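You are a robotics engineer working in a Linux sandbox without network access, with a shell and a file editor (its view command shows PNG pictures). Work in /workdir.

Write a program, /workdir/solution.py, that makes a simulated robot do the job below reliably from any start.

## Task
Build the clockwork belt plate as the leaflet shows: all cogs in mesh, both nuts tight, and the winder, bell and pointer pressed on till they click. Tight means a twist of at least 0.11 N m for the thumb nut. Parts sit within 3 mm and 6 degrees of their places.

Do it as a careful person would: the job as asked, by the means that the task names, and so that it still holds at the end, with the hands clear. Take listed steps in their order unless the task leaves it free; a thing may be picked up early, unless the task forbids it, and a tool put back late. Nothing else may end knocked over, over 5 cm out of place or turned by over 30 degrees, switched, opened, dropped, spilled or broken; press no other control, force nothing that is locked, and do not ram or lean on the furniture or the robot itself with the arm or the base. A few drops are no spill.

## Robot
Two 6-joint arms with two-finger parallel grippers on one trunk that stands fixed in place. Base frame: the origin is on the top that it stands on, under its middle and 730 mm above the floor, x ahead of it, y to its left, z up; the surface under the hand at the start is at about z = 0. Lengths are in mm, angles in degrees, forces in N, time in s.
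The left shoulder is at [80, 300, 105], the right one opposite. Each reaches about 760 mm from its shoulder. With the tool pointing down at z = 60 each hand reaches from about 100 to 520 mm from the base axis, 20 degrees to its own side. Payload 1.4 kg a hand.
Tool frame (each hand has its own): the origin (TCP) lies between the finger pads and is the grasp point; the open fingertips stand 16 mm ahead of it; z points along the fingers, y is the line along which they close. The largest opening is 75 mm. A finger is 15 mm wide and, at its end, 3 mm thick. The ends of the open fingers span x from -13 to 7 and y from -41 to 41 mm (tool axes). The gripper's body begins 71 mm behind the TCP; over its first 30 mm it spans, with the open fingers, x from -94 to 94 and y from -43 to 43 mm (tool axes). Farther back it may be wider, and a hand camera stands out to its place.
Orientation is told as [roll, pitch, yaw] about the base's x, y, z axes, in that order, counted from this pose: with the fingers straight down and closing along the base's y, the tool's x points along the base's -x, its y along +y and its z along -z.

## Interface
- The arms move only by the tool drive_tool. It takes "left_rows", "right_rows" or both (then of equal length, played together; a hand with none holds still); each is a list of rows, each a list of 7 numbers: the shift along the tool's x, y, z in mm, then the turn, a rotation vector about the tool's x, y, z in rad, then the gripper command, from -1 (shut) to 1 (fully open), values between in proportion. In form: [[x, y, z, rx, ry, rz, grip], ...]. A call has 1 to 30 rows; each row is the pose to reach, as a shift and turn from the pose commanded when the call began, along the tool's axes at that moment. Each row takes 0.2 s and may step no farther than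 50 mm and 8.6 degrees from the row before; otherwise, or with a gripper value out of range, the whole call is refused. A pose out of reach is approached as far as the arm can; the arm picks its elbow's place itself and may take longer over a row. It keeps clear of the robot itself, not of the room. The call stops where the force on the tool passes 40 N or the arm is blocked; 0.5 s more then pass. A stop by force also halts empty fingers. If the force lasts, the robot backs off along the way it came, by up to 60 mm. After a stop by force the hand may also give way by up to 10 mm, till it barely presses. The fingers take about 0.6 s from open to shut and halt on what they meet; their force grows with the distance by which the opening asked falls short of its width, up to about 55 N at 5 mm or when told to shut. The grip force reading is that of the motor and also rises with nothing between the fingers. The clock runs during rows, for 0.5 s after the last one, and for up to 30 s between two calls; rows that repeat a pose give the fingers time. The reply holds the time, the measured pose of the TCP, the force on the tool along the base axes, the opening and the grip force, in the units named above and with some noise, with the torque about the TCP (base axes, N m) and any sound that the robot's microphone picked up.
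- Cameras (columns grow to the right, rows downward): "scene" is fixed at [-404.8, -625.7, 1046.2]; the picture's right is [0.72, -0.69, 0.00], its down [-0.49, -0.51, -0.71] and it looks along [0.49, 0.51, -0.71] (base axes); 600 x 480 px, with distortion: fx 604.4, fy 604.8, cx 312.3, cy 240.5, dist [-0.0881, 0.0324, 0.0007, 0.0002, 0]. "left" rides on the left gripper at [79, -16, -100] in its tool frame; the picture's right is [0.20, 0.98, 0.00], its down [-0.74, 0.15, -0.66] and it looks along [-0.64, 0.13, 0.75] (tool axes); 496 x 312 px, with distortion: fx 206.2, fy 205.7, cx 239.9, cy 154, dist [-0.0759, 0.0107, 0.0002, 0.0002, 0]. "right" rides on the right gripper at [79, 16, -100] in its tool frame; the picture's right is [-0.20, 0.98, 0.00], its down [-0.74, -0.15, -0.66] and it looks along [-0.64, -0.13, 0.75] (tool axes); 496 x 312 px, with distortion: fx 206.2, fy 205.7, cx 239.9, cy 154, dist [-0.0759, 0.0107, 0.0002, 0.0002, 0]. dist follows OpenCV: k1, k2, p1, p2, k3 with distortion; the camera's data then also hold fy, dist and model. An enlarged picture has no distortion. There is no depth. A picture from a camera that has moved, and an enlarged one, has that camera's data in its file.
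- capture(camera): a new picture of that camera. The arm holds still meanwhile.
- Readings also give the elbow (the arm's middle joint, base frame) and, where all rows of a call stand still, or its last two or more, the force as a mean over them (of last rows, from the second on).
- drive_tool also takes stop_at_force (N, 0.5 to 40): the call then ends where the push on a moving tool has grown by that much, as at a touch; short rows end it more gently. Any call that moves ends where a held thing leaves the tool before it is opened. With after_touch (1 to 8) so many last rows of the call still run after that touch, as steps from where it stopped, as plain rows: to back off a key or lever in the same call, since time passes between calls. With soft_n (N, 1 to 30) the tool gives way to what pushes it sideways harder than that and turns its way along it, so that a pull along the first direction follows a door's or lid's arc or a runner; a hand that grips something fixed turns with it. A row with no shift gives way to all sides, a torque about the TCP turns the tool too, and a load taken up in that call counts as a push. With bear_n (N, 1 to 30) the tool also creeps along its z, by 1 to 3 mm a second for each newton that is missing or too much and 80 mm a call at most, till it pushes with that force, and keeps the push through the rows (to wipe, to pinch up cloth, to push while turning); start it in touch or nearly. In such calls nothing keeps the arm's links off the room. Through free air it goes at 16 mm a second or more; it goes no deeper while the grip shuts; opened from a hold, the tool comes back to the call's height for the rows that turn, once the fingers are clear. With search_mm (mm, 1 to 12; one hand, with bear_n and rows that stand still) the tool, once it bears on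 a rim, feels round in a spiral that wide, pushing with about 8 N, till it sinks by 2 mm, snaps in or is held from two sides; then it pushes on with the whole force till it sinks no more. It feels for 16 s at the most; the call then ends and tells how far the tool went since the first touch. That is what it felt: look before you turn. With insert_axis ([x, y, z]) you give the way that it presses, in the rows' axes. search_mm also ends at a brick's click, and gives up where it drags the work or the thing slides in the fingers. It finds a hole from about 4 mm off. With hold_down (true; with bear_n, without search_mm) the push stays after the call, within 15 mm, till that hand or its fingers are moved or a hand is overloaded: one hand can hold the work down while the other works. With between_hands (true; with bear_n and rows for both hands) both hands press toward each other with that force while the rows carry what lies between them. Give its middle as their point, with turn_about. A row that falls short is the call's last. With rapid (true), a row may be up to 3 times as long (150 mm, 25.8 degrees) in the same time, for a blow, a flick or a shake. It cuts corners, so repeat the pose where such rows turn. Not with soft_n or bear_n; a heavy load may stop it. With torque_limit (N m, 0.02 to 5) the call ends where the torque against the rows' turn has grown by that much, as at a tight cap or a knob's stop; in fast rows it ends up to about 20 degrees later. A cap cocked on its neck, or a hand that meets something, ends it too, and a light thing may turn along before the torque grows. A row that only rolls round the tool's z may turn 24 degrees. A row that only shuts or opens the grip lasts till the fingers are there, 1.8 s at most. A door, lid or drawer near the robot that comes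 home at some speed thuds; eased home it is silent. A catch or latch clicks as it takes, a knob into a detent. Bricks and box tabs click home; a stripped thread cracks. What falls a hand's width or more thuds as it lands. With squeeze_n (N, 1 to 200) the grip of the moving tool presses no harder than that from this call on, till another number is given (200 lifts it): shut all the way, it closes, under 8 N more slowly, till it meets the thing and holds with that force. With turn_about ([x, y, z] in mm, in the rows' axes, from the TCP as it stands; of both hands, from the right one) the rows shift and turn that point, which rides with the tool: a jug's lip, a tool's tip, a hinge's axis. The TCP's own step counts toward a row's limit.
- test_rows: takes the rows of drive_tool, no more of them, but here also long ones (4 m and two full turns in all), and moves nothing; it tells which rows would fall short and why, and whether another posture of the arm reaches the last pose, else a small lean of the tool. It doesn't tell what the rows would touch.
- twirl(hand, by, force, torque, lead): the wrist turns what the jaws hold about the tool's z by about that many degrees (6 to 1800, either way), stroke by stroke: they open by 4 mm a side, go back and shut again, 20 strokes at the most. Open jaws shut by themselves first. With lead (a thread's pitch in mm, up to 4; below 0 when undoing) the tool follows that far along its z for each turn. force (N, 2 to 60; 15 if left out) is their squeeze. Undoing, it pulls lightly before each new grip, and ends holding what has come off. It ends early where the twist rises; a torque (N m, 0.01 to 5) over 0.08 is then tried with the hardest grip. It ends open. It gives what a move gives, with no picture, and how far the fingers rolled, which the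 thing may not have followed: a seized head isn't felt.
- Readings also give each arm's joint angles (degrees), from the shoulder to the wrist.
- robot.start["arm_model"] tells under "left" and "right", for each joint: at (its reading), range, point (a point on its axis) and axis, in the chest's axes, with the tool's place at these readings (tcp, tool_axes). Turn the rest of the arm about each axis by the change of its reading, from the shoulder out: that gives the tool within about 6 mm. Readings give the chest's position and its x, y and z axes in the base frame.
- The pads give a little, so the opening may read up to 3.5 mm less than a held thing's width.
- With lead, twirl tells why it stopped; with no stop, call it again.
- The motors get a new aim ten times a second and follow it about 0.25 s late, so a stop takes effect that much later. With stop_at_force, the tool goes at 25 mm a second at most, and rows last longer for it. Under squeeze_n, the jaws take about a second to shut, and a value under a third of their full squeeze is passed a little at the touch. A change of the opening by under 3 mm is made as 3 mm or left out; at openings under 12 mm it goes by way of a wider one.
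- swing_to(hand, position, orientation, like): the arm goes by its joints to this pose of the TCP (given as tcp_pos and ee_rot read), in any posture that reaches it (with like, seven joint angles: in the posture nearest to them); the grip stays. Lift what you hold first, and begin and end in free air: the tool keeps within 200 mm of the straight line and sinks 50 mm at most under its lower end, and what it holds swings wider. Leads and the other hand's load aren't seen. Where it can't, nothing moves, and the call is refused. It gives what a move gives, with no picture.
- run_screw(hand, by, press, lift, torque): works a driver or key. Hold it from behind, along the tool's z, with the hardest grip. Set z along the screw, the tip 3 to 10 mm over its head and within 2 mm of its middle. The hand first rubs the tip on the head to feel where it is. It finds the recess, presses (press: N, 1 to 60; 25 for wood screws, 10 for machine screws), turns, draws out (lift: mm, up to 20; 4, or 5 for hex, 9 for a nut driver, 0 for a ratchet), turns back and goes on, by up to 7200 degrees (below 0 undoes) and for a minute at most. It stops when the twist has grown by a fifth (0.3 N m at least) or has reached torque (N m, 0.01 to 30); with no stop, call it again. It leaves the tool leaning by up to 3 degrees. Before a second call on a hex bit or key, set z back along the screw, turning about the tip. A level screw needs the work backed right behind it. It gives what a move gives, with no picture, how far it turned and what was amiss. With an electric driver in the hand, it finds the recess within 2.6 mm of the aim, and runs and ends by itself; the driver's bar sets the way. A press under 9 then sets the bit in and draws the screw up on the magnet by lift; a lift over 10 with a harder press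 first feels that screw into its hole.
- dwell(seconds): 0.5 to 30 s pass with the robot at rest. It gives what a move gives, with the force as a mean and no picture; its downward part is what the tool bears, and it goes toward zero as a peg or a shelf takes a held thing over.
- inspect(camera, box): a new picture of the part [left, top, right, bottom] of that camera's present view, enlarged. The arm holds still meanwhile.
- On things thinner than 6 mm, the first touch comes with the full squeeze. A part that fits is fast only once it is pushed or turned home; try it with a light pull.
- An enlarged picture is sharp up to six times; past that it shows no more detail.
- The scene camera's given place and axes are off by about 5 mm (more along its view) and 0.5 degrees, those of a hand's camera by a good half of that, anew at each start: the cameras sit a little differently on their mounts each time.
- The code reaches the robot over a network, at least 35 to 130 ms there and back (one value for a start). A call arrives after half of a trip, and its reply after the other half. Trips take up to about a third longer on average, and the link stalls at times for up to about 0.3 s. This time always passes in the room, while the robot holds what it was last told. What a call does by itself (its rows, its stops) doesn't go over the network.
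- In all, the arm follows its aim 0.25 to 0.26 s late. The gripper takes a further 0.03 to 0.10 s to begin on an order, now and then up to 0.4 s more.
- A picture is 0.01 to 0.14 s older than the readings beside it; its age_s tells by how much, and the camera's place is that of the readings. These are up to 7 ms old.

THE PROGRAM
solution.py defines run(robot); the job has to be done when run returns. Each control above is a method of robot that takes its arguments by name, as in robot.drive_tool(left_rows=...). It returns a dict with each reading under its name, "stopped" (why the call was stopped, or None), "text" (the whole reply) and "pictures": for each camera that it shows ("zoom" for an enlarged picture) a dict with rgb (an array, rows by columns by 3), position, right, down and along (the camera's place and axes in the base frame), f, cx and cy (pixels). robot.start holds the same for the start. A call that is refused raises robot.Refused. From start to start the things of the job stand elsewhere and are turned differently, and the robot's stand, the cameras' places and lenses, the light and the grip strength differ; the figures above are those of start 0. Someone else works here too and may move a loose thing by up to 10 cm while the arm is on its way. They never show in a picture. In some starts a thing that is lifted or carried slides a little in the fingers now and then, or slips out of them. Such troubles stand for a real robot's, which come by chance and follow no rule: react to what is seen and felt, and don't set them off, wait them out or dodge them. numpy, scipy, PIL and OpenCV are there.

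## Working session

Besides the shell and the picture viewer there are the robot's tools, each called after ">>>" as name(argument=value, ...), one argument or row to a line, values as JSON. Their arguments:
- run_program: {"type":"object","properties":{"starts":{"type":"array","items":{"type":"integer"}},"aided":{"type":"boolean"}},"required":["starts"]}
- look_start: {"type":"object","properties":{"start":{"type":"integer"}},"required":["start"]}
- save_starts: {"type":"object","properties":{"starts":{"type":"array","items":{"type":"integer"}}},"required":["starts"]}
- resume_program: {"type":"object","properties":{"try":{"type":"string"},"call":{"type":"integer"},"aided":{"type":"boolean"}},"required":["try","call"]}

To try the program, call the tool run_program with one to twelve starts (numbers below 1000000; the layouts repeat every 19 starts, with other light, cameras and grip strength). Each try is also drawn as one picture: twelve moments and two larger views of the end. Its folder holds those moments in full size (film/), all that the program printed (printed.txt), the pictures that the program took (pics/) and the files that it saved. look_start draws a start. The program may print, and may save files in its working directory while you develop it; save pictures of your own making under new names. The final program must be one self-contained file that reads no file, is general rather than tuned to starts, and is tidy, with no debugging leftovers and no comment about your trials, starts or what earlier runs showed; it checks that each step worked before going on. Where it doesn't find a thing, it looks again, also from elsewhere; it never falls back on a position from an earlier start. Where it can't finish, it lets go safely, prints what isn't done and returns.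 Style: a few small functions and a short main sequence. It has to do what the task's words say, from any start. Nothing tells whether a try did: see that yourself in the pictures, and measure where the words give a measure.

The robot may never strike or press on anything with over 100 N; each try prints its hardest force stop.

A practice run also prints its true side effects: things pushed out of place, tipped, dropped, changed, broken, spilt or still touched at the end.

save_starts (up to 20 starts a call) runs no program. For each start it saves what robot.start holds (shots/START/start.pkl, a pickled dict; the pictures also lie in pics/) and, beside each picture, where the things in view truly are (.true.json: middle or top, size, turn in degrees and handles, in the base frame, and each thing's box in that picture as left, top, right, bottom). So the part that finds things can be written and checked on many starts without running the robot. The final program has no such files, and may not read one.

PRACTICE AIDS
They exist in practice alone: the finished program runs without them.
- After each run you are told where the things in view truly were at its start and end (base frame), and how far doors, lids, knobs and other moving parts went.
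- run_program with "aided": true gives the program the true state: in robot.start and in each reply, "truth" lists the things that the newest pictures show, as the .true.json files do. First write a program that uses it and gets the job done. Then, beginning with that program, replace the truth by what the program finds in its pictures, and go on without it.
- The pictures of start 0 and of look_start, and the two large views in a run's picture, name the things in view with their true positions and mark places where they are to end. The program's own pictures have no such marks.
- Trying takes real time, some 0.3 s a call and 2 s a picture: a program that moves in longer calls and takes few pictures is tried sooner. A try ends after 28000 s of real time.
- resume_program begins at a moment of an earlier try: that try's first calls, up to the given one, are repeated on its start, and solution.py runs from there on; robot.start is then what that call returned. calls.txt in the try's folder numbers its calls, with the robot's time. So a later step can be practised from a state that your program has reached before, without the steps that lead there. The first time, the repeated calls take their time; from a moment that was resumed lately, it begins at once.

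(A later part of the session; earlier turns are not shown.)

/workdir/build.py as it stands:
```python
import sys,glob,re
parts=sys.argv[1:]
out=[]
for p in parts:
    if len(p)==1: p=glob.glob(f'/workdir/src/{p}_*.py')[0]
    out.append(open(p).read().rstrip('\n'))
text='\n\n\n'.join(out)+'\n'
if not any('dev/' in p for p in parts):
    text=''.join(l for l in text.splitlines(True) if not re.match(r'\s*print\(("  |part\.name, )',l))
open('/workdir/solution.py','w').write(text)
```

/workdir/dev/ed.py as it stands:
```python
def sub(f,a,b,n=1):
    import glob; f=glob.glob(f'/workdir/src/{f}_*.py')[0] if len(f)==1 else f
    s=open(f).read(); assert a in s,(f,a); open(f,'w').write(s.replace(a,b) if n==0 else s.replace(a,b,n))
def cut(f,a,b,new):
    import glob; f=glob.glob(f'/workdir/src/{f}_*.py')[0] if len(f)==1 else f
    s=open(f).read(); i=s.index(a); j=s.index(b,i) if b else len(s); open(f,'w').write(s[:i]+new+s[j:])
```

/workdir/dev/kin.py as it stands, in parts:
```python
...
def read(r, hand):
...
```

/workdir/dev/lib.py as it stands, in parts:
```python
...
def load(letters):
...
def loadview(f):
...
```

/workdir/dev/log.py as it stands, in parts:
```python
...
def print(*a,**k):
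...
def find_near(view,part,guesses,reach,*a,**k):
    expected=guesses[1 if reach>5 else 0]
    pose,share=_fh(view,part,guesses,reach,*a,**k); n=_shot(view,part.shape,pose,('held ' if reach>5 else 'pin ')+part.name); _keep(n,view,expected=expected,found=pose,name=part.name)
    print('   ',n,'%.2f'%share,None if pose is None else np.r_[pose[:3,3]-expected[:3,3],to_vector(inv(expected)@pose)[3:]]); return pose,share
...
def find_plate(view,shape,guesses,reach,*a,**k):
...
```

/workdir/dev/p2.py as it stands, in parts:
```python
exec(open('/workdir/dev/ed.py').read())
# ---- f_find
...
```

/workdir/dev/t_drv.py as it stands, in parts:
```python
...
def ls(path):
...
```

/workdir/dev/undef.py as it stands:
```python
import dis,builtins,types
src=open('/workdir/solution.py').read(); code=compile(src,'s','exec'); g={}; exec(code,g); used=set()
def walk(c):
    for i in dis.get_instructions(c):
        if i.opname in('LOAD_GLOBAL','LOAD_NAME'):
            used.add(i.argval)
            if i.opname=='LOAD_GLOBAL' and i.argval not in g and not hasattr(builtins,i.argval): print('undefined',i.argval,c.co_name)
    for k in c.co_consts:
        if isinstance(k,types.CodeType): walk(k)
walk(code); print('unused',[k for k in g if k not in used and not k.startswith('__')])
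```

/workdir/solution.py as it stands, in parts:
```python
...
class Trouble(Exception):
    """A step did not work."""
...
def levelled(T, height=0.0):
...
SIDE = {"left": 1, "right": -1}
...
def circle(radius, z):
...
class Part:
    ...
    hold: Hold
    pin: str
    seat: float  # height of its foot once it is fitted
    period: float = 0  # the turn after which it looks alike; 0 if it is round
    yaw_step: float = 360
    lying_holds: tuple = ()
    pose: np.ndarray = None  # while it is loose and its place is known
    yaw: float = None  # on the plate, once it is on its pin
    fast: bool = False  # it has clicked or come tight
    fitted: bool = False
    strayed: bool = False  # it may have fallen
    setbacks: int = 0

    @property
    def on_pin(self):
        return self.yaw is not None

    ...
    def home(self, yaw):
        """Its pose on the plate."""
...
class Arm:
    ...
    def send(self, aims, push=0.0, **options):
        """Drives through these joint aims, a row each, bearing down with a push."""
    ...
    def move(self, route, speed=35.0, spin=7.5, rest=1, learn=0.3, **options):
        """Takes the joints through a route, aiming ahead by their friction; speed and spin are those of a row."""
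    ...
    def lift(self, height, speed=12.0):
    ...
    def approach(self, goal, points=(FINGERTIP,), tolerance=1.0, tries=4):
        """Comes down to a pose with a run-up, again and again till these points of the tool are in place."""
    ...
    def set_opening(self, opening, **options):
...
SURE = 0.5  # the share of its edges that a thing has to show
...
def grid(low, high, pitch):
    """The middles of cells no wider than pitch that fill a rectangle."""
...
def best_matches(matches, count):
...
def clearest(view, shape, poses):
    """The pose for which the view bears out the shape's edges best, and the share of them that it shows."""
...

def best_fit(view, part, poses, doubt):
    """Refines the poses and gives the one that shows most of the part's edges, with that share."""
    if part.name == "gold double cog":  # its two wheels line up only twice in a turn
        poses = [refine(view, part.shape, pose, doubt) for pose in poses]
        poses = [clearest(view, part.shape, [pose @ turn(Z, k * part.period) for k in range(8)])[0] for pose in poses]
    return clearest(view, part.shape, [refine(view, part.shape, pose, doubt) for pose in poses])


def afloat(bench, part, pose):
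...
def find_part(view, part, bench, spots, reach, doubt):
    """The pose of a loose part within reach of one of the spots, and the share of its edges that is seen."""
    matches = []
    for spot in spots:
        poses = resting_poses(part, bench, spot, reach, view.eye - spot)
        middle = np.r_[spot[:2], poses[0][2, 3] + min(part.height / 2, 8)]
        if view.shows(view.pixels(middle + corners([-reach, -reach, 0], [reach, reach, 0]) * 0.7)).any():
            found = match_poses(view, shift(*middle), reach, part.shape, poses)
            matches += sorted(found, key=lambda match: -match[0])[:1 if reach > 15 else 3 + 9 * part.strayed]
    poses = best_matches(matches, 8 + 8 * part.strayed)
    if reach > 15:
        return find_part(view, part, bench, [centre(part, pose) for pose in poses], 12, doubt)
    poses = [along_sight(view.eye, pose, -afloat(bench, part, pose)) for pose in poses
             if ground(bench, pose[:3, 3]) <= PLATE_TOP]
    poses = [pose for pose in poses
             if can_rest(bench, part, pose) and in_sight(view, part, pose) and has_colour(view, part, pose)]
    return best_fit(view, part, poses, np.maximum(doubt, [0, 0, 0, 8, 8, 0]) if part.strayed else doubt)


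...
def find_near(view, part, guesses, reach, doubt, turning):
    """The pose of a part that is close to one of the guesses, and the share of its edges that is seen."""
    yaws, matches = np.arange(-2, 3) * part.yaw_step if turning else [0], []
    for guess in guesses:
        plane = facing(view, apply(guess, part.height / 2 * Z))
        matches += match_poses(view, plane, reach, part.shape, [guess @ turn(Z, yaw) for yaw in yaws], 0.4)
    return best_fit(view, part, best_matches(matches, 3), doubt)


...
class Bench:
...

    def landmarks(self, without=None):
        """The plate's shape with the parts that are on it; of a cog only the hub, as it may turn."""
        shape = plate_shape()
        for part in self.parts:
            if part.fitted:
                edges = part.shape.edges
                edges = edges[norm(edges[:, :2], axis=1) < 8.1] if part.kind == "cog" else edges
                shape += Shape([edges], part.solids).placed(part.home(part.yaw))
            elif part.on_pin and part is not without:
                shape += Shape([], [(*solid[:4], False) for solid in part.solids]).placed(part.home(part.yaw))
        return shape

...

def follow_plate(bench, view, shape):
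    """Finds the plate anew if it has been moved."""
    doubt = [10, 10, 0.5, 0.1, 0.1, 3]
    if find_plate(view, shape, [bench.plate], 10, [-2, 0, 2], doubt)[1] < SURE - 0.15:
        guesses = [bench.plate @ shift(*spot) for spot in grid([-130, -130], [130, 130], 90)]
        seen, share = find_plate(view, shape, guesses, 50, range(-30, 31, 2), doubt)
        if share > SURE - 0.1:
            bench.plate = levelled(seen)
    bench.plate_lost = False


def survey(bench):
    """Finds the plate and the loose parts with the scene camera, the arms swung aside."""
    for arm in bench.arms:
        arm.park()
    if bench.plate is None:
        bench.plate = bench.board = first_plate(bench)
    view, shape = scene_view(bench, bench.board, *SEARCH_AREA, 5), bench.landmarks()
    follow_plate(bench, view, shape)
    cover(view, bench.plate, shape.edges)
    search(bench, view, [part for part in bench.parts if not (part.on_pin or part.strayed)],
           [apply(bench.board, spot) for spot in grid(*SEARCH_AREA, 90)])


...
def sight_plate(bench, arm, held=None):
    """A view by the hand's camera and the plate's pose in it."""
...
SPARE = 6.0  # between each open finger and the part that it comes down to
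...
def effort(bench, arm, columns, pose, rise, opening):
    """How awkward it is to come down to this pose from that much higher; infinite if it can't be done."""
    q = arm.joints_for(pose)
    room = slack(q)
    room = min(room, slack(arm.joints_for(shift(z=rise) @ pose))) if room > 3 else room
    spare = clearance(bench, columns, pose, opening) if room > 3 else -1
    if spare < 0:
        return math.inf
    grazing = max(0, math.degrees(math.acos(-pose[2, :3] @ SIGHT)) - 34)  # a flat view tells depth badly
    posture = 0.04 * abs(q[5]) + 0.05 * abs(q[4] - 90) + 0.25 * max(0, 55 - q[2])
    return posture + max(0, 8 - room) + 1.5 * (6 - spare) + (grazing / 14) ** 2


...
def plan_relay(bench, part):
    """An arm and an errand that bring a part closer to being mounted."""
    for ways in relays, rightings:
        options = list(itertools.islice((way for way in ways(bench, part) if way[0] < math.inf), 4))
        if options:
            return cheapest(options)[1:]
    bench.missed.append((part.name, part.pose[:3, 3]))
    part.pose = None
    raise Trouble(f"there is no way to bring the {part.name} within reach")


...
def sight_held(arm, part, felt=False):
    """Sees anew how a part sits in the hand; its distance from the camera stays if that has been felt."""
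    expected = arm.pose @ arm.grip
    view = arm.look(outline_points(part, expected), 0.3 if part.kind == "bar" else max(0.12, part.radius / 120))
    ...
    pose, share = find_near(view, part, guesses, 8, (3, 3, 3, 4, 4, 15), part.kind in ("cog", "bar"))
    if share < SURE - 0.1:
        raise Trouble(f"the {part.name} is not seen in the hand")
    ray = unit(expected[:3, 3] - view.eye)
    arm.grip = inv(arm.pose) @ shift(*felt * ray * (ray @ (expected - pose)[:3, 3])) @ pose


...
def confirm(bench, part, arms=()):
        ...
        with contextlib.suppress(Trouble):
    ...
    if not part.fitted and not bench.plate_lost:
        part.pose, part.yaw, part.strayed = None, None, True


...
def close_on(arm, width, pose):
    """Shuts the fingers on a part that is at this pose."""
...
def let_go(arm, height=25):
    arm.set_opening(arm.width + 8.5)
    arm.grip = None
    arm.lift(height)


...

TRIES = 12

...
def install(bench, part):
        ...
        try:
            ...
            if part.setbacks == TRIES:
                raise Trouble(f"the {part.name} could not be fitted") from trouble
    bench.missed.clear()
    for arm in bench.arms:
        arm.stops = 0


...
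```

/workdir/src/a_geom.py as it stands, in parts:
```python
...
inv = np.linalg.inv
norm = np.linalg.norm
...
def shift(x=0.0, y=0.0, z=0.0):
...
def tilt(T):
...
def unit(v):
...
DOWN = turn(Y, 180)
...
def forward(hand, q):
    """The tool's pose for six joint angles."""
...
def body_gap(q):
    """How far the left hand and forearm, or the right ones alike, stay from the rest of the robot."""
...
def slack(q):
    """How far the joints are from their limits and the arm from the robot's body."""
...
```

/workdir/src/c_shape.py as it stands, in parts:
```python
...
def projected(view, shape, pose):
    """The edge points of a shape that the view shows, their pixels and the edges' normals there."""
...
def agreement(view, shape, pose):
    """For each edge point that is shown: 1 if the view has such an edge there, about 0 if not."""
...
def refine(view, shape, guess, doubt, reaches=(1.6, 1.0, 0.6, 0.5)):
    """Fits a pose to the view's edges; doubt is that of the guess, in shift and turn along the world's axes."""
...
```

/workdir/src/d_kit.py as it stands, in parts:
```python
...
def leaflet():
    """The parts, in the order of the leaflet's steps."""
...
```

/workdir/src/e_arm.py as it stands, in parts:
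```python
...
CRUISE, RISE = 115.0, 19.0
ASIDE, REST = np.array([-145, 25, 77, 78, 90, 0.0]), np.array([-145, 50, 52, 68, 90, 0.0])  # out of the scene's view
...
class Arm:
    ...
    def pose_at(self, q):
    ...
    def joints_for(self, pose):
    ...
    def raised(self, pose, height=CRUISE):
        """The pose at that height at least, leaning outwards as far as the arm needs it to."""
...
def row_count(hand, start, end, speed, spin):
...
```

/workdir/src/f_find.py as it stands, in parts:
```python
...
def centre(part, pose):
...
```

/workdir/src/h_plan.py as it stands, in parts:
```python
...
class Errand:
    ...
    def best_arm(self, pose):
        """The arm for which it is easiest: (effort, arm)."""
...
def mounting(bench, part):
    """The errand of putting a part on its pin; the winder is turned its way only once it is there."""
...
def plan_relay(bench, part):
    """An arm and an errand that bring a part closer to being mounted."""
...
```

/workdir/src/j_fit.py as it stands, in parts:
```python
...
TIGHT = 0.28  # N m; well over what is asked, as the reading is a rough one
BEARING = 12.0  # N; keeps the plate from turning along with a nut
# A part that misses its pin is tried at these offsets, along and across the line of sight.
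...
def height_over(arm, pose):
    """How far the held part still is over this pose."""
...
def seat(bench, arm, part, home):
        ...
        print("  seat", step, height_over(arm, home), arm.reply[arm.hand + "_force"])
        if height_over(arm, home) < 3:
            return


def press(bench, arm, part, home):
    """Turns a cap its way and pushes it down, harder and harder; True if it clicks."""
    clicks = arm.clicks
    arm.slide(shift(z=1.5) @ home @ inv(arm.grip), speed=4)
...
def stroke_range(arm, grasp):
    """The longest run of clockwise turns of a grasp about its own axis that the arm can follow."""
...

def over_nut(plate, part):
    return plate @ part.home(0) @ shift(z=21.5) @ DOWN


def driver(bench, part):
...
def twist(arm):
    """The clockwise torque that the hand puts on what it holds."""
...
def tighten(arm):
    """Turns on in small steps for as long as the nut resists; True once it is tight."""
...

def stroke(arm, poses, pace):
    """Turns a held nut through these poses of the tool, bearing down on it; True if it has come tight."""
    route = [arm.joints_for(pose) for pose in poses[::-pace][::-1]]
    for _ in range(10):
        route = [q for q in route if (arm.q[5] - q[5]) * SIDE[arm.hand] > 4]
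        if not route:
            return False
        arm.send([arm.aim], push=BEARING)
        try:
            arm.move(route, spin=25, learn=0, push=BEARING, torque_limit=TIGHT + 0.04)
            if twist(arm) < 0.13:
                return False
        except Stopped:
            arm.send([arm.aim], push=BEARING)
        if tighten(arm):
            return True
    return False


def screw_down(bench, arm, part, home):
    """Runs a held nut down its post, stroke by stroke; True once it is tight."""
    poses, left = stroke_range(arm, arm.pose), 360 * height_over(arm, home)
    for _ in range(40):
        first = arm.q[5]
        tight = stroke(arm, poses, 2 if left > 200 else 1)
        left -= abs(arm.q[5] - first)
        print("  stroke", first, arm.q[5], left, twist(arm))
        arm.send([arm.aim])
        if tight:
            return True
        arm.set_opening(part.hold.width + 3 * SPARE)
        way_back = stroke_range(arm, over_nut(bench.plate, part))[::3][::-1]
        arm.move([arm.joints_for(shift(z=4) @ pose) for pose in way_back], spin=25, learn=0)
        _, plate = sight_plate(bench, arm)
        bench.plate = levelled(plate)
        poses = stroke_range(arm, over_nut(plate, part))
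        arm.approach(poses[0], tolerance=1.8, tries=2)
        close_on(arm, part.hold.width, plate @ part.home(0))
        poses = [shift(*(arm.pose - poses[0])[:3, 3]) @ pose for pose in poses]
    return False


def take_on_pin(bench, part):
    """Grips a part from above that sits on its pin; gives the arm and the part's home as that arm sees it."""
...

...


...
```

```bash
cd /workdir && show(){ awk "/== step $2 /{f=1} /== step $(($2+1)) /{f=0} f" runs/037_start$1/log.txt | cut -c1-${4:-175} | grep -v "scene \|gap\|_plate" | head -${3:-20}; echo; }; show 130 12 18 230; show 112 13 24; show 119 14 14; show 114 10 12; show 120 12 10
```

```text
== step 12 butterfly winder: call 661, 2944 s, sim 1039
butterfly winder [ 294.21 -299.64   17.53] right 19.102047560610146
    ! 662 drive_tool None ["right hand out of reach, approached as far as the arm can: row 23 (row 23: the arm would meet the robot's body; short by 24.0 mm and 0.0 degrees)"]
Setback: the right arm stopped: out of reach.
butterfly winder [ 294.21 -299.64   17.53] right 22.888987581935694
    ! 666 drive_tool None ["right hand out of reach, approached as far as the arm can: row 8 (row 8: the arm would meet the robot's body; short by 10.0 mm and 0.0 degrees)"]
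Setback: the right arm stopped: out of reach.
butterfly winder [ 294.21 -299.64   17.53] right 26.225562978930736
    ! 670 drive_tool None ["right hand out of reach, approached as far as the arm can: row 7 (row 7: the arm would meet the robot's body; short by 7.0 mm and 0.0 degrees)"]
Setback: the right arm stopped: out of reach.
butterfly winder [ 294.21 -299.64   17.53] right 29.38510642161497
    v144_loose_butterfly_winder 0.80 (array([ 286.75, -299.96,   17.69]), 101.3)
  loose [ 286.75 -299.96   17.69] 0.34011935786844383
    v145_held_butterfly_winder 0.84 [-0.16 -0.06 -2.31 -0.53 -0.98  0.68]
butterfly winder [ 314.88 -137.22   17.4 ] right 24.534679362088596
    v146_loose_butterfly_winder 0.79 (array([ 312.88, -134.16,   13.96]), 102.8)
  loose [ 312.88 -134.16   13.96] -4.219234733777455
    v147_held_butterfly_winder 0.87 [ 1.61  0.85 -0.75  0.22 -2.36  1.45]

== step 13 silver bell: call 739, 3121 s, sim 1154
silver bell [237.46 365.24   9.3 ] left 0.8440551516894197
    v151_loose_silver_bell 0.88 (array([235.26, 364.09,   9.01]), 1.1)
  loose [235.11 364.07   8.98] -0.02470304814232449
    v152_held_silver_bell 0.76 [-1.   -0.53 -0.37  0.34  0.84  1.72]
    ! 748 drive_tool stopped in row 11 (left hand): the held thing left the tool; the commanded pose is now the measured one ['heard: thud']
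Setback: the left arm stopped: stopped in row 11 (left hand): the held thing left the tool; the commanded pose is now the measured one.
    v153_loose_silver_bell 0.86 (array([306.48, 298.99,  10.52]), 0.7)
silver bell [306.48 298.99  10.52] left 4.0692337877152065
    v154_loose_silver_bell 0.89 (array([304.51, 300.57,   8.39]), 1.0)
  loose [304.39 300.58   8.53] -0.47157033238164026
    v155_held_silver_bell 0.30 [ -4.05  -1.41 -11.     0.1   -1.73  -3.25]
Setback: the silver bell is not seen in the hand.
    ! 764 drive_tool stopped in row 1 (left hand): the held thing left the tool; the commanded pose is now the measured one []
Setback: the left arm stopped: stopped in row 1 (left hand): the held thing left the tool; the commanded pose is now the measured one.
    v156_loose_silver_bell 0.86 (array([302.91, 301.36,   9.18]), 0.8)
silver bell [302.91 301.36   9.18] left 7.626867580516631
    v157_loose_silver_bell 0.89 (array([301.32, 300.43,   8.24]), 1.1)
  loose [301.36 300.46   8.46] -0.5399299080858722
    v158_held_silver_bell 0.75 [ 1.01  0.1  -0.57  0.87  0.83  0.11]
    v159_held_silver_bell 0.83 [-0.18  0.04  0.3  -0.04 -0.12  0.92]
  depth 7.949120944727603 7.6487002660206755 [-0.33  0.15]
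    v161_held_silver_bell 0.86 [-0.06 -0.03  0.   -0.2  -0.    0.  ]
  entry 7.966139401388048 7.762132275526689 0.16243071381766103 0.4475404064528173

== step 14 red pointer: call 723, 3084 s, sim 1026
red pointer [ 376.14 -104.02    9.11] right 6.41646639910157
    v158_loose_red_pointer 0.80 (array([ 371.3 , -106.74,    8.74]), 0.4)
  loose [ 370.13 -107.11    9.68] 0.6764867823008966
    v159_held_red_pointer 0.56 [ 3.13  0.32 -1.16  6.29 -1.73 -3.5 ]
    v160_held_red_pointer 0.50 [-0.48  1.81 -1.72 -3.44  1.39  1.41]
  depth 9.490586396809732 9.672591410008366 [0.84 1.  ]
    v162_held_red_pointer 0.49 [-3.17 -8.46  8.04 -4.02 -6.18  1.71]
  entry 8.54819060688153 1.1995933736441131 2.6057091581514387 7.3856037363319915
    v164_held_red_pointer 0.58 [ 4.05  8.18 -6.01  5.17  5.09  1.19]
  depth -7.589563174751014 -8.20481123324943 [-0.15 -0.41]
    v166_held_red_pointer 0.39 [-1.82 -1.01  1.95 -1.88 14.87  7.09]
Setback: the red pointer is not seen in the hand.
red pointer [ 366.92 -109.45   15.99] right 3.278018164170893

== step 10 thumb nut: call 386, 1431 s, sim 567
thumb nut [501.34 184.49   8.65] left 1.6901827907434164
    v102_loose_thumb_nut 0.83 (array([502.29, 182.05,   7.85]), 0.2)
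  loose [502.47 182.15   7.52] -1.4761482451030359
Setback: the fingers missed the part.
thumb nut [502.47 182.15   9.  ] left 2.1143858006433534
    v103_loose_thumb_nut 0.89 (array([503.48, 184.6 ,   8.14]), 0.1)
  loose [503.49 184.52   7.98] -1.018010160400289
    v104_held_thumb_nut 0.84 [ 0.73 -1.04  1.31 -0.07 -0.06  1.17]
    v105_held_thumb_nut 0.80 [ 0.08  0.01 -0.07  0.05 -0.16  0.29]
  depth 6.299651578327911 5.698327720377009 [ 0.77 -0.05]
    v107_held_thumb_nut 0.84 [-0.03  0.01  0.05 -0.1  -0.07  0.  ]

== step 12 butterfly winder: call 673, 2723 s, sim 994
butterfly winder [ 468.45 -226.43   17.85] right 27.828010245895186
    v137_loose_butterfly_winder 0.72 (array([ 467.1 , -228.76,   17.03]), 104.0)
  loose [ 467.1  -228.76   17.03] -1.928592091421919
Setback: there is no way to take the butterfly winder.
butterfly winder [ 467.1  -228.76   18.96] left inf
    v138_loose_butterfly_winder 0.86 (array([ 466.13, -229.08,   14.97]), 102.3)
  loose [ 466.13 -229.08   14.97] -3.000751299936592
    v139_held_butterfly_winder 0.83 [-1.14  2.18 -1.23  2.27 -2.07 -1.69]
butterfly winder [286.42 123.11  17.4 ] right 16.12580828479789
```

```bash
cd /workdir && grep -n "def loadview" -A12 dev/lib.py; cat > dev/t_bal.py <<'EOF'
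exec(open('/workdir/dev/lib.py').read())
P={p.name:p for p in leaflet()}
def worst(view,shape,pose):
    a=agreement(view,shape,pose); n=projected(view,shape,pose)[2]
    if len(a)<12: return 0,0
    t=np.radians(np.arange(0,180,15)); w=(n@np.array([np.cos(t),np.sin(t)]))**2
    return a.mean(),(a@w/w.sum(0)).min()
R=[]
for f in sorted(glob.glob('/workdir/runs/03[27]_*/v*_loose_*.pkl')):
    v,d=loadview(f)
    if d['found'] is None: continue
    s,w=worst(v,P[d['name']].shape,d['found'])
    if s>0.45: R.append((w,s,f[14:],d['found'][:3,3],round(tilt(d['found']))))
for r in sorted(R,key=lambda r:r[0])[:75]: print('%.2f %.2f'%r[:2],r[2][:3],r[2][9:-4],r[3].round(),r[4])
print(len(R))
EOF
python3 dev/t_bal.py
```

```text
65:def loadview(f):
66-    d=pickle.load(open(f,'rb')); return View(cv2.imdecode(d['png'],1),d['pose'],d['focal'],d['centre']),d
-0.35 0.59 037 115/v201_loose_butterfly_winder [200. -16.  -0.] 0
-0.34 0.60 037 115/v206_loose_butterfly_winder [199. -27.   0.] 0
-0.33 0.61 037 115/v187_loose_butterfly_winder [200. -83.   0.] 2
-0.28 0.62 037 115/v200_loose_butterfly_winder [ 200. -101.    9.] 2
-0.28 0.62 037 115/v181_loose_butterfly_winder [ 199. -132.    0.] 1
-0.28 0.62 037 115/v199_loose_butterfly_winder [ 199. -141.   -0.] 1
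-0.28 0.62 037 115/v205_loose_butterfly_winder [199. -94.   0.] 1
-0.28 0.62 037 115/v204_loose_butterfly_winder [ 199. -139.   -0.] 1
-0.27 0.61 037 115/v191_loose_butterfly_winder [ 199. -140.   -0.] 2
-0.26 0.62 037 115/v196_loose_butterfly_winder [ 199. -142.   -0.] 2
-0.26 0.62 037 115/v192_loose_butterfly_winder [199. -97.  -0.] 1
-0.25 0.63 037 115/v189_loose_butterfly_winder [ 200. -142.   -0.] 3
-0.25 0.62 037 115/v197_loose_butterfly_winder [199. -98.   0.] 2
-0.23 0.62 037 115/v194_loose_butterfly_winder [203. -37.   0.] 1
-0.22 0.62 037 115/v183_loose_butterfly_winder [203. -19.   0.] 1
-0.21 0.64 037 115/v185_loose_butterfly_winder [203. -26.   0.] 1
0.04 0.57 037 115/v202_loose_butterfly_winder [ 212. -165.    9.] 4
0.39 0.58 037 115/v207_loose_butterfly_winder [ 276. -159.    8.] 1
0.44 0.59 037 116/v034_loose_cream_collar [155. 291.   7.] 89
0.45 0.52 032 100/v050_loose_large_gold_cog [ 404. -182.   11.] 1
0.46 0.61 037 113/v055_loose_single_copper_cog [ 227. -107.   11.] 3
0.47 0.51 037 128/v033_loose_single_copper_cog [460. -94.  14.] 4
0.48 0.54 037 129/v042_loose_middle_silver_cog [337. 110.  11.] 0
0.49 0.50 032 100/v068_loose_gold_double_cog [202. 322.   5.] 19
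0.49 0.52 037 112/v041_loose_middle_silver_cog [343. 217.   7.] 1
0.49 0.57 037 117/v040_loose_middle_silver_cog [193. 367.   4.] 15
0.49 0.53 037 120/v044_loose_middle_silver_cog [349. 113.  11.] 0
0.49 0.55 032 101/v041_loose_middle_silver_cog [345. 111.  11.] 0
0.49 0.54 037 115/v052_loose_middle_silver_cog [280. 262.   8.] 1
0.50 0.54 032 100/v041_loose_copper_double_cog [215.  -0.  10.] 0
0.50 0.54 032 110/v046_loose_middle_silver_cog [341. 116.  11.] 0
0.51 0.54 037 113/v091_loose_middle_silver_cog [342. 269.   8.] 1
0.51 0.56 037 130/v046_loose_middle_silver_cog [344. 218.   6.] 1
0.52 0.55 032 111/v045_loose_middle_silver_cog [409. 168.   6.] 1
0.52 0.56 032 109/v042_loose_middle_silver_cog [336. 257.   7.] 1
0.52 0.54 032 106/v042_loose_middle_silver_cog [339. 213.   7.] 1
0.52 0.59 032 108/v042_loose_middle_silver_cog [106. -51.   1.] 1
0.52 0.55 037 118/v045_loose_middle_silver_cog [349. 211.   7.] 1
0.53 0.56 032 109/v046_loose_middle_silver_cog [328. 250.   7.] 1
0.53 0.56 037 128/v042_loose_middle_silver_cog [333. 273.   7.] 1
0.54 0.69 037 112/v165_loose_red_pointer [504.  26.  10.] 2
0.56 0.59 032 100/v028_loose_gold_double_cog [202. 323.   4.] 15
0.57 0.63 037 115/v041_loose_single_copper_cog [ 319. -163.   15.] 3
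0.58 0.59 032 107/v040_loose_middle_silver_cog [194. 243.   3.] 14
0.58 0.62 032 102/v046_loose_middle_silver_cog [304. 363.   8.] 0
0.59 0.63 032 100/v077_loose_middle_silver_cog [345. 315.   7.] 1
0.60 0.64 037 117/v072_loose_black_pillar [424. 370.   6.] 1
0.60 0.62 032 103/v047_loose_middle_silver_cog [201. 259.   4.] 17
0.60 0.64 032 104/v042_loose_middle_silver_cog [352. 333.   7.] 1
0.60 0.67 032 109/v082_loose_black_pillar [383. 375.   8.] 2
0.61 0.67 032 102/v155_loose_silver_bell [207. 523.  11.] 1
0.62 0.66 032 105/v043_loose_middle_silver_cog [338. 309.   5.] 1
0.62 0.67 037 128/v074_loose_black_pillar [378. 391.   9.] 1
0.62 0.66 037 119/v041_loose_middle_silver_cog [348. 310.   7.] 1
0.63 0.71 037 118/v163_loose_silver_bell [507. 309.   7.] 1
0.63 0.70 037 118/v085_loose_black_pillar [ 486. -219.    7.] 1
0.64 0.70 037 113/v065_loose_large_gold_cog [ 301. -250.    9.] 1
0.65 0.67 037 114/v042_loose_middle_silver_cog [345. 224.   6.] 1
0.65 0.74 037 115/v220_loose_silver_bell [504. 139.   8.] 0
0.66 0.75 037 120/v152_loose_silver_bell [511. -49.   5.] 1
0.67 0.73 037 112/v100_loose_thumb_nut [214. 285.   8.] 1
0.67 0.73 032 109/v044_loose_gold_double_cog [327. 248.   9.] 2
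0.67 0.75 037 115/v092_loose_black_pillar [466. 310.   6.] 1
0.68 0.74 037 118/v036_loose_single_copper_cog [ 250. -125.   17.] 3
0.68 0.77 037 114/v121_loose_thumb_nut [ 108. -136.    0.] 1
0.68 0.75 032 109/v157_loose_butterfly_winder [ 545. -169.    5.] 74
0.68 0.69 037 112/v032_loose_single_copper_cog [ 218. -170.   17.] 4
0.68 0.76 032 110/v160_loose_silver_bell [446. 160.   7.] 1
0.68 0.75 037 112/v081_loose_black_pillar [ 503. -181.    6.] 1
0.68 0.75 032 109/v159_loose_butterfly_winder [ 546. -166.    5.] 76
0.68 0.77 037 113/v058_loose_red_pointer [ 231. -151.    8.] 1
0.69 0.74 032 109/v162_loose_butterfly_winder [ 548. -167.    6.] 79
0.69 0.77 032 109/v167_loose_butterfly_winder [ 544. -168.    5.] 73
0.69 0.74 037 115/v039_loose_single_copper_cog [ 318. -162.   16.] 3
0.69 0.76 032 100/v075_loose_gold_double_cog [345. 313.  10.] 0
526
```

```bash
cd /workdir && cat > dev/t_held.py <<'EOF'
exec(open('/workdir/dev/lib.py').read())
P={p.name:p for p in leaflet()}
import re
R=[];n=0
for lg in sorted(glob.glob('/workdir/runs/03[27]_*/log.txt')):
  first=True
  for l in open(lg):
    if l.startswith('  loose'): first=True
    m=re.match(r'\s+(v\d+_held_\w+) ',l)
    if not m: continue
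    was,first=first,False
    f=lg[:-7]+m.group(1)+'.pkl'
    d=pickle.load(open(f,'rb')); e,p=d['expected'],d['found']; n+=1
    if p is None: continue
    part=P[d['name']]; eye=d['pose'][:3,3]; ce,cp=centre(part,e),centre(part,p)
    ray=unit(ce-eye); al=ray@(cp-ce); ac=norm(cp-ce-al*ray); ti=tilt(inv(e)@p)
    if was and abs(al)<6 and ti<6: continue
    if abs(al)<3 and ti<4 and ac<1: continue
    v,d=loadview(f); v.screens=[functools.partial(behind_fingers,**s) for s in d['screens'] if s]
    s1=agreement(v,part.shape,p).mean()
    p0=refine(v,part.shape,e,[.4,.4,.4,.7,.7,5],(0.6,0.5)); s0=agreement(v,part.shape,p0).mean()
    print(f[14:17],f[23:-4].replace('_held',''),'F' if was else ' ','along %.1f across %.1f tilt %.1f  free %.2f  kept %.2f'%(al,ac,ti,s1,s0))
print(n)
EOF
python3 dev/t_held.py
```

```text
032 100/v229_red_pointer   along 5.7 across 0.4 tilt 1.5  free 0.77  kept 0.72
032 101/v017_cream_collar   along 0.8 across 0.1 tilt 4.2  free 0.70  kept 0.62
032 101/v159_red_pointer   along -3.6 across 0.3 tilt 2.0  free 0.72  kept 0.69
032 101/v161_red_pointer   along 0.0 across 0.7 tilt 5.2  free 0.61  kept 0.63
032 102/v030_large_gold_cog   along 1.6 across 1.3 tilt 0.4  free 0.91  kept 0.27
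032 102/v064_single_copper_cog   along 2.2 across 1.3 tilt 1.5  free 0.92  kept 0.29
032 104/v020_cream_collar   along 1.3 across 0.1 tilt 4.2  free 0.44  kept 0.54
032 105/v166_red_pointer F along 6.3 across 1.2 tilt 1.5  free 0.78  kept 0.05
032 106/v100_thumb_nut   along 5.8 across 4.8 tilt 0.3  free 0.83  kept 0.08
032 107/v018_cream_collar   along -1.0 across 0.1 tilt 4.0  free 0.44  kept 0.61
032 108/v160_red_pointer   along -9.5 across 0.7 tilt 6.8  free 0.52  kept 0.61
032 108/v162_red_pointer   along 11.3 across 0.6 tilt 6.5  free 0.58  kept 0.33
032 108/v164_red_pointer   along 3.0 across 1.1 tilt 5.6  free 0.45  kept 0.22
032 108/v166_red_pointer   along 7.9 across 0.7 tilt 5.4  free 0.61  kept 0.41
032 108/v176_red_pointer   along -1.2 across 0.7 tilt 4.5  free 0.52  kept 0.54
032 109/v018_cream_collar   along -0.8 across 0.2 tilt 5.3  free 0.61  kept 0.60
032 110/v018_cream_collar   along -0.1 across 0.1 tilt 4.1  free 0.67  kept 0.64
032 110/v048_gold_double_cog   along 3.7 across 4.0 tilt 2.1  free 0.74  kept -0.01
032 111/v017_cream_collar F along -3.7 across 2.3 tilt 15.1  free 0.53  kept 0.01
037 115/v017_cream_collar   along -0.7 across 0.1 tilt 4.4  free 0.69  kept 0.62
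037 115/v019_cream_collar   along 0.0 across 0.1 tilt 4.7  free 0.61  kept 0.48
037 115/v025_large_gold_cog   along 1.2 across 1.9 tilt 1.5  free 0.88  kept 0.17
037 115/v230_red_pointer   along -3.2 across 0.2 tilt 1.7  free 0.71  kept 0.77
037 116/v020_cream_collar   along 8.7 across 0.8 tilt 9.3  free 0.63  kept 0.63
037 116/v022_cream_collar   along -9.0 across 0.7 tilt 5.5  free 0.52  kept 0.52
037 116/v024_cream_collar   along 0.8 across 0.5 tilt 5.7  free 0.61  kept 0.54
037 118/v172_red_pointer F along 6.2 across 1.1 tilt 1.5  free 0.62  kept 0.13
037 118/v175_red_pointer   along -4.9 across 0.6 tilt 5.2  free 0.59  kept 0.70
037 119/v017_cream_collar   along -0.3 across 0.0 tilt 4.6  free 0.58  kept 0.65
037 119/v019_cream_collar   along -0.3 across 0.0 tilt 4.5  free 0.49  kept 0.53
037 119/v159_red_pointer F along 2.9 across 1.4 tilt 6.5  free 0.56  kept 0.26
037 119/v162_red_pointer   along -11.4 across 0.8 tilt 7.4  free 0.49  kept 0.52
037 119/v164_red_pointer   along 10.3 across 0.8 tilt 7.3  free 0.58  kept 0.27
037 119/v166_red_pointer   along -3.3 across 1.1 tilt 15.0  free 0.39  kept 0.14
037 120/v017_cream_collar   along 1.7 across 0.1 tilt 4.2  free 0.82  kept 0.62
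037 120/v165_red_pointer   along -0.2 across 0.7 tilt 5.3  free 0.57  kept 0.60
037 128/v124_thumb_nut   along 2.3 across 2.9 tilt 0.3  free 0.85  kept 0.07
037 129/v092_bridge_bar   along 1.8 across 1.8 tilt 1.2  free 0.79  kept 0.41
037 129/v163_red_pointer   along -4.2 across 0.3 tilt 1.7  free 0.73  kept 0.70
037 129/v165_red_pointer   along 0.2 across 0.8 tilt 5.3  free 0.64  kept 0.64
037 130/v018_cream_collar   along 6.5 across 0.6 tilt 6.2  free 0.54  kept 0.43
037 130/v020_cream_collar   along -5.5 across 0.6 tilt 6.2  free 0.53  kept 0.52
037 130/v022_cream_collar   along 5.8 across 0.6 tilt 6.1  free 0.53  kept 0.49
037 130/v024_cream_collar   along -0.9 across 0.5 tilt 5.5  free 0.42  kept 0.32
037 130/v126_thumb_nut   along 3.1 across 0.0 tilt 0.4  free 0.81  kept 0.68
037 130/v171_red_pointer   along -4.7 across 0.3 tilt 1.4  free 0.66  kept 0.68
037 130/v173_red_pointer   along 4.7 across 0.4 tilt 1.8  free 0.73  kept 0.63
1104
```

```bash
cd /workdir && cat > dev/t_path.py <<'EOF'
exec(open('/workdir/dev/t_drv.py').read().split('for r in')[0])
def show(b,p,arm,e):
    _,grasp,w=e.grasp(arm,p.pose); hover=arm.raised(grasp,grasp[2,3]+35)
    start=ASIDE if arm.parked else arm.raised(arm.pose_at(arm.goal)); end=arm.raised(arm.pose_at(hover))
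    across=[arm.raised(arm.pose_at(x),CRUISE-3) for x in np.linspace(start,end,4)[1:-1]]
    print(arm.hand,'stand',arm.errors[6:8])
    route=[start,*across,end,hover,arm.joints_for(grasp)]
    for q0,q in zip([route[0]]+route,route):
        T=forward(arm.hand,q); print('  ',q,T[:3,3],'tilt %.0f slack %.1f gap %.1f  mid %.1f'%(180-tilt(T),slack(q),body_gap(q),body_gap((q+q0)/2)), row_count(arm.hand,q0,q,35,7.5))
b=ls('/workdir/runs/037_start130/state12.pkl'); p=b.parts[12]
for sb in 0,1,2,3:
    p.setbacks=sb; b.arms[1].stops=sb
    e=mounting(b,p); c,arm=e.best_arm(p.pose); print(c)
    if c>=29: arm,e=plan_relay(b,p)
    show(b,p,arm,e)
    for a in b.arms:
        if a is arm: a.goal=a.raised(shift(330,-250,115)@DOWN)
EOF
python3 dev/t_path.py; cat dev/selfc2.py | head -40
```

```text
19.102047560610146
right stand [0.05 6.85]
   [ 48.87  28.97  70.19  78.59  89.24 -65.95] [345.7  -30.6  114.85] tilt 2 slack 9.4 gap 158.7  mid 158.7 1
   [ 32.9    4.86  93.34  67.18  90.3  -41.69] [ 346.95 -150.28  151.83] tilt 15 slack 20.8 gap 150.1  mid 171.2 6
   [ 16.92 -19.25 116.49  55.77  91.35 -17.44] [ 309.02 -242.11  150.05] tilt 27 slack 19.6 gap 90.8  mid 122.6 6
   [  0.95 -43.36 139.64  44.36  92.41   6.81] [ 267.53 -298.32  116.27] tilt 39 slack 8.7 gap 25.3  mid 56.7 6
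   [  0.95 -43.71 151.99  32.35  92.41   6.81] [ 267.72 -298.32   62.41] tilt 39 slack 4.6 gap 0.4  mid 11.5 2
   [  0.95 -41.67 159.49  22.81  92.41   6.81] [ 267.88 -298.32   27.39] tilt 39 slack 4.0 gap -2.9  mid -1.8 2
22.888987581935694
right stand [0.05 6.85]
   [ 7.68  9.69 96.1  73.95 88.48 10.53] [ 330.2  -251.02  116.06] tilt 2 slack 14.0 gap 107.1  mid 107.1 1
   [  5.43  -7.99 110.61  64.09  89.79   9.29] [ 306.61 -268.79  127.63] tilt 13 slack 20.2 gap 94.1  mid 102.5 2
   [  3.19 -25.68 125.12  54.22  91.1    8.05] [ 284.2  -284.51  127.13] tilt 26 slack 15.5 gap 65.9  mid 81.8 2
   [  0.95 -43.36 139.64  44.36  92.41   6.81] [ 267.53 -298.32  116.27] tilt 39 slack 8.7 gap 25.3  mid 46.5 2
   [  0.95 -43.71 151.99  32.35  92.41   6.81] [ 267.72 -298.32   62.41] tilt 39 slack 4.6 gap 0.4  mid 11.5 2
   [  0.95 -41.67 159.49  22.81  92.41   6.81] [ 267.88 -298.32   27.39] tilt 39 slack 4.0 gap -2.9  mid -1.8 2
26.225562978930736
right stand [0.05 6.85]
   [ 7.68  9.69 96.1  73.95 88.48 10.53] [ 330.2  -251.02  116.06] tilt 2 slack 14.0 gap 107.1  mid 107.1 1
   [  5.43  -7.99 110.61  64.09  89.79   9.29] [ 306.61 -268.79  127.63] tilt 13 slack 20.2 gap 94.1  mid 102.5 2
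   [  3.19 -25.68 125.12  54.22  91.1    8.05] [ 284.2  -284.51  127.13] tilt 26 slack 15.5 gap 65.9  mid 81.8 2
   [  0.95 -43.36 139.64  44.36  92.41   6.81] [ 267.53 -298.32  116.27] tilt 39 slack 8.7 gap 25.3  mid 46.5 2
   [  0.95 -43.71 151.99  32.35  92.41   6.81] [ 267.72 -298.32   62.41] tilt 39 slack 4.6 gap 0.4  mid 11.5 2
   [  0.95 -41.67 159.49  22.81  92.41   6.81] [ 267.88 -298.32   27.39] tilt 39 slack 4.0 gap -2.9  mid -1.8 2
29.38510642161497
right stand [0.05 6.85]
   [ 7.68  9.69 96.1  73.95 88.48 10.53] [ 330.2  -251.02  116.06] tilt 2 slack 14.0 gap 107.1  mid 107.1 1
   [ 4.35  9.63 97.01 76.36 88.41  8.73] [ 318.51 -269.02  115.19] tilt 3 slack 11.6 gap 97.3  mid 102.2 1
   [ 1.02  9.56 97.91 78.76 88.34  6.93] [ 305.85 -285.49  115.1 ] tilt 6 slack 9.2 gap 87.8  mid 92.5 1
   [-2.3   9.49 98.81 81.17 88.27  5.13] [ 292.41 -300.39  115.77] tilt 10 slack 6.8 gap 78.6  mid 83.1 1
   [ -2.24  14.46 106.34  71.67  88.38   5.22] [ 292.59 -300.4    61.74] tilt 13 slack 16.3 gap 84.1  mid 81.9 2
   [ -2.24  17.2  111.28  63.99  88.38   5.22] [ 292.71 -300.41   26.7 ] tilt 13 slack 19.3 gap 89.1  mid 86.8 2
exec(open('/workdir/dev/lib.py').read())
from scipy.optimize import minimize
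D=[x for s in (0,7) for x in pickle.load(open(f'/workdir/runs/022_start{s}/reach.pkl','rb'))]
D=[(T,q,t) for T,q,t in D if 'joint' not in t]; bad=np.array(['body' in t for T,q,t in D])
TT=np.array([forward('left',q) for T,q,t in D]); SH=np.array([shift(*arm_base("left")) @ turn(Z, -q[0]) @ shift(SHOULDER) @ turn(Y, q[1]) for T,q,t in D])
def model(x):
    balls=x[:20].reshape(5,4); rp,rf,hb,rb,ru=x[20:25]
    C=np.einsum('nij,bj->nbi',TT[:,:3,:3],balls[:,:3])+TT[:,None,:3,3]
    R=np.array([(0,0,0,0,0,900,rp),(0,0,0,0,0,10,rf),(60,300,0,0,0,hb,rb),(60,-300,0,0,0,250,78.)])
    R=np.concatenate([np.broadcast_to(R,(len(C),4,7)),np.c_[SH[:,:3,3],UPPER_ARM*SH[:,:3,2],np.full(len(C),ru)][:,None]],1)
    o=C[:,:,None]-R[:,None,:,:3]; al=R[:,None,:,3:6]; s=((o*al).sum(3)/(al**2).sum(3)).clip(0,1)
    return (norm(o-s[...,None]*al,axis=3)-R[:,None,:,6]-balls[None,:,None,3]).reshape(len(C),-1)
x0=np.r_[0,0,-5,30, -44,30,-85,50, -44,-30,-85,50, -44,0,-166,50, 79,-16,-100,22, 28,44,80,70,42.]
def loss(x,k):
    g=model(x).min(1); m=np.where(bad,g,-g)/k
    return np.log1p(np.logaddexp(0,m)).sum()+(((x-x0)/25)**2).sum()
x=x0
for k in 12,6,3: x=minimize(loss,x,args=(k,),method='BFGS',options=dict(maxiter=80)).x
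print(x[:20].reshape(5,4).round(),x[20:].round()); g=model(x).min(1)
for m in (-10,-5,0,5,10,15,20): print(m,(bad&(g>m)).sum(),(~bad&(g<m)).sum())
for i in np.argsort(-g*bad)[:6]: print(g[i].round(),D[i][0][:3,3],D[i][1],D[i][2][70:150])
```

```bash
cd /workdir && cat > /tmp/e.py <<'EOF'
exec(open('/workdir/dev/ed.py').read())
# held fit keeps the old grip unless the new one is clearly better
sub('i','''    if share < SURE - 0.1:
        raise Trouble(f"the {part.name} is not seen in the hand")
''','''    same = refine(view, part.shape, expected, (0.4, 0.4, 0.4, 0.7, 0.7, 5), (0.6, 0.5))
    if agreement(view, part.shape, same).mean() > share - 0.15:  # a small part looks much alike from other distances
        pose = same
    if share < SURE - 0.1:
        raise Trouble(f"the {part.name} is not seen in the hand")
''')
# straight-line false finds
sub('f','''def best_fit(view, part, poses, doubt):
    """Refines the poses and gives the one that shows most of the part's edges, with that share."""
''','''def refined(view, part, poses, doubt):
''')
sub('f','''    return clearest(view, part.shape, [refine(view, part.shape, pose, doubt) for pose in poses])

''','''    return [refine(view, part.shape, pose, doubt) for pose in poses]


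def seen_all_round(view, shape, pose):
    """Whether edges of all directions are borne out, which a mere straight line in the view doesn't do."""
    edges, normals = agreement(view, shape, pose), projected(view, shape, pose)[2]
    weights = (normals @ circle(1, 0)[:, :2].T) ** 2
    return len(edges) > 1 and (edges @ weights > 0.15 * weights.sum(axis=0)).all()

''')
sub('f','''    return best_fit(view, part, poses, np.maximum(doubt, [0, 0, 0, 8, 8, 0]) if part.strayed else doubt)
''','''    poses = refined(view, part, poses, np.maximum(doubt, [0, 0, 0, 8, 8, 0]) if part.strayed else doubt)
    return clearest(view, part.shape, [pose for pose in poses if seen_all_round(view, part.shape, pose)])
''')
sub('f','''    return best_fit(view, part, best_matches(matches, 3), doubt)''','''    return clearest(view, part.shape, refined(view, part, best_matches(matches, 3), doubt))''')
# forgetting
sub('g','''    def landmarks(self, without=None):''','''    def forget(self, part):
        """Drops a loose part's pose, as it isn't borne out."""
        self.missed.append((part.name, part.pose[:3, 3]))
        part.pose = None

    def landmarks(self, without=None):''')
sub('i','''        bench.missed.append((part.name, part.pose[:3, 3]))
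        part.pose = None
        if found:''','''        bench.forget(part)
        if found:''')
sub('h','''    bench.missed.append((part.name, part.pose[:3, 3]))
    part.pose = None
''','''    bench.forget(part)
''')
sub('i','''        part.pose, part.yaw, part.strayed = None, None, True
''','''        bench.missed.insert(0, (part.name, part.pose[:3, 3]))
        part.pose, part.yaw, part.strayed = None, None, True
''')
sub('k','TRIES = 12','TRIES = 20')
sub('k','''                raise Trouble(f"the {part.name} could not be fitted") from trouble
''','''                raise Trouble(f"the {part.name} could not be fitted") from trouble
            if part.setbacks % 4 == 0 and part.pose is not None and not part.on_pin:
                bench.forget(part)
''')
# plate search
cut('g','def follow_plate','def survey','''def follow_plate(bench, view, shape):
    """Finds the plate anew if it has been moved."""
    doubt = [10, 10, 0.5, 0.1, 0.1, 3]
    if find_plate(view, shape, [bench.plate], 10, [-2, 0, 2], doubt)[1] < SURE - 0.15:
        for reach, angle in [(130, 30), (180, 180)][:1 + bench.plate_lost]:
            guesses = [bench.plate @ shift(*spot) for spot in grid([-reach, -reach], [reach, reach], 90)]
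            seen, share = find_plate(view, shape, guesses, 50, range(-angle, angle + 1, 2), doubt)
            if share > SURE - 0.1:
                bench.plate = levelled(seen)
                break
    bench.plate_lost = False


''')
# planner: keep off the own body
sub('h','''    return posture + max(0, 8 - room) + 1.5 * (6 - spare) + (grazing / 14) ** 2''',
'''    return posture + max(0, 8 - room) + max(0, 6 - body_gap(q) / 5) + 1.5 * (6 - spare) + (grazing / 14) ** 2''')
# stuck at the top
sub('j','''        if height_over(arm, home) < 3:
            return
''','''        if height_over(arm, home) < 3:
            return
    if height_over(arm, home) > 12 and arm.source is not None:
        part.pose = part.yaw = None
        arm.lift(part.drop)
        raise Trouble(f"the {part.name} sticks at the top of its pin")
''')
sub('i','''    arm.grip = None
    arm.lift(height)''','''    arm.grip = arm.source = None
    arm.lift(height)''')
sub('k','''            arm.grip = None
            arm.set_opening(max''','''            arm.grip = arm.source = None
            arm.set_opening(max''')
# nuts
sub('d','''    fast: bool = False''','''    turned: float = 0  # how far a nut has been run down its post
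    fast: bool = False''')
sub('j','''BEARING = 12.0 ''','''THREAD = 1950.0  # a nut turns a little farther than this before it meets the bar
BEARING = 12.0 ''')
sub('j','''def over_nut(plate, part):
    return plate @ part.home(0) @ shift(z=21.5) @ DOWN
''','''def over_nut(plate, part):
    """The grasp for turning a nut, with the fingertips well clear of the bar."""
    return plate @ part.home(0) @ shift(z=23 + max(0, THREAD - part.turned) / 720) @ DOWN
''')
cut('j','def stroke(arm','def take_on_pin','''def stroke(arm, poses, pace):
    """Turns a held nut through these poses of the tool, bearing down on it; True if it meets a resistance."""
    route = [q for q in map(arm.joints_for, poses[::-pace][::-1]) if (arm.q[5] - q[5]) * SIDE[arm.hand] > 4]
    arm.send([arm.aim], push=BEARING)
    try:
        if route:
            arm.move(route, spin=23, learn=0, push=BEARING, torque_limit=TIGHT + 0.04)
        return twist(arm) > 0.13
    except Stopped:
        arm.send([arm.aim], push=BEARING)
        return True


def regrip(bench, arm, part):
    """Lets go of a nut, turns back and takes it anew; gives the poses of the next stroke."""
    arm.set_opening(part.hold.width + 3 * SPARE)
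    way_back = stroke_range(arm, over_nut(bench.plate, part))[::3][::-1]
    arm.move([arm.joints_for(shift(z=4) @ pose) for pose in way_back], spin=23, learn=0)
    _, plate = sight_plate(bench, arm)
    bench.plate = levelled(plate)
    poses = stroke_range(arm, over_nut(plate, part))
    arm.approach(poses[0], tolerance=1.8, tries=2)
    close_on(arm, part.hold.width, plate @ part.home(0))
    return [shift(*(arm.pose - poses[0])[:3, 3]) @ pose for pose in poses]


def screw_down(bench, arm, part, home):
    """Runs a held nut down its post, stroke by stroke; True once it is tight. One early resistance is only a snag."""
    poses, snagged = stroke_range(arm, arm.pose), False
    for _ in range(40):
        first = arm.q[5]
        resists = stroke(arm, poses, 2 if part.turned < THREAD - 100 and not snagged else 1)
        tight = resists and (snagged or part.turned + abs(arm.q[5] - first) > THREAD) and tighten(arm)
        part.turned, snagged = part.turned + abs(arm.q[5] - first), resists
        print("  stroke", first, arm.q[5], part.turned, twist(arm), resists)
        arm.send([arm.aim])
        if tight:
            return True
        poses = regrip(bench, arm, part)
    return False


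''')
EOF
python3 /tmp/e.py && python3 build.py src/*.py && python3 dev/undef.py; grep -n "best_fit" solution.py dev/log.py;  awk 'length>120' solution.py; sed -n '/^def tighten/,/^def stroke(/p' src/j_fit.py
```

```text
unused ['run']
def tighten(arm):
    """Turns on in small steps for as long as the nut resists; True once it is tight."""
    for _ in range(15):
        last, q = twist(arm), arm.joints_for(arm.pose_at(arm.goal) @ turn(Z, 4))
        if slack(q) < 1:
            return False
        arm.move([q], rest=2, learn=0, push=BEARING)
        print("  twist", twist(arm), arm.aim - arm.q, arm.q[5])
        if min(last, twist(arm)) > TIGHT or twist(arm) < 0.1:
            break
    return min(last, twist(arm)) > TIGHT


def stroke(arm, poses, pace):
```

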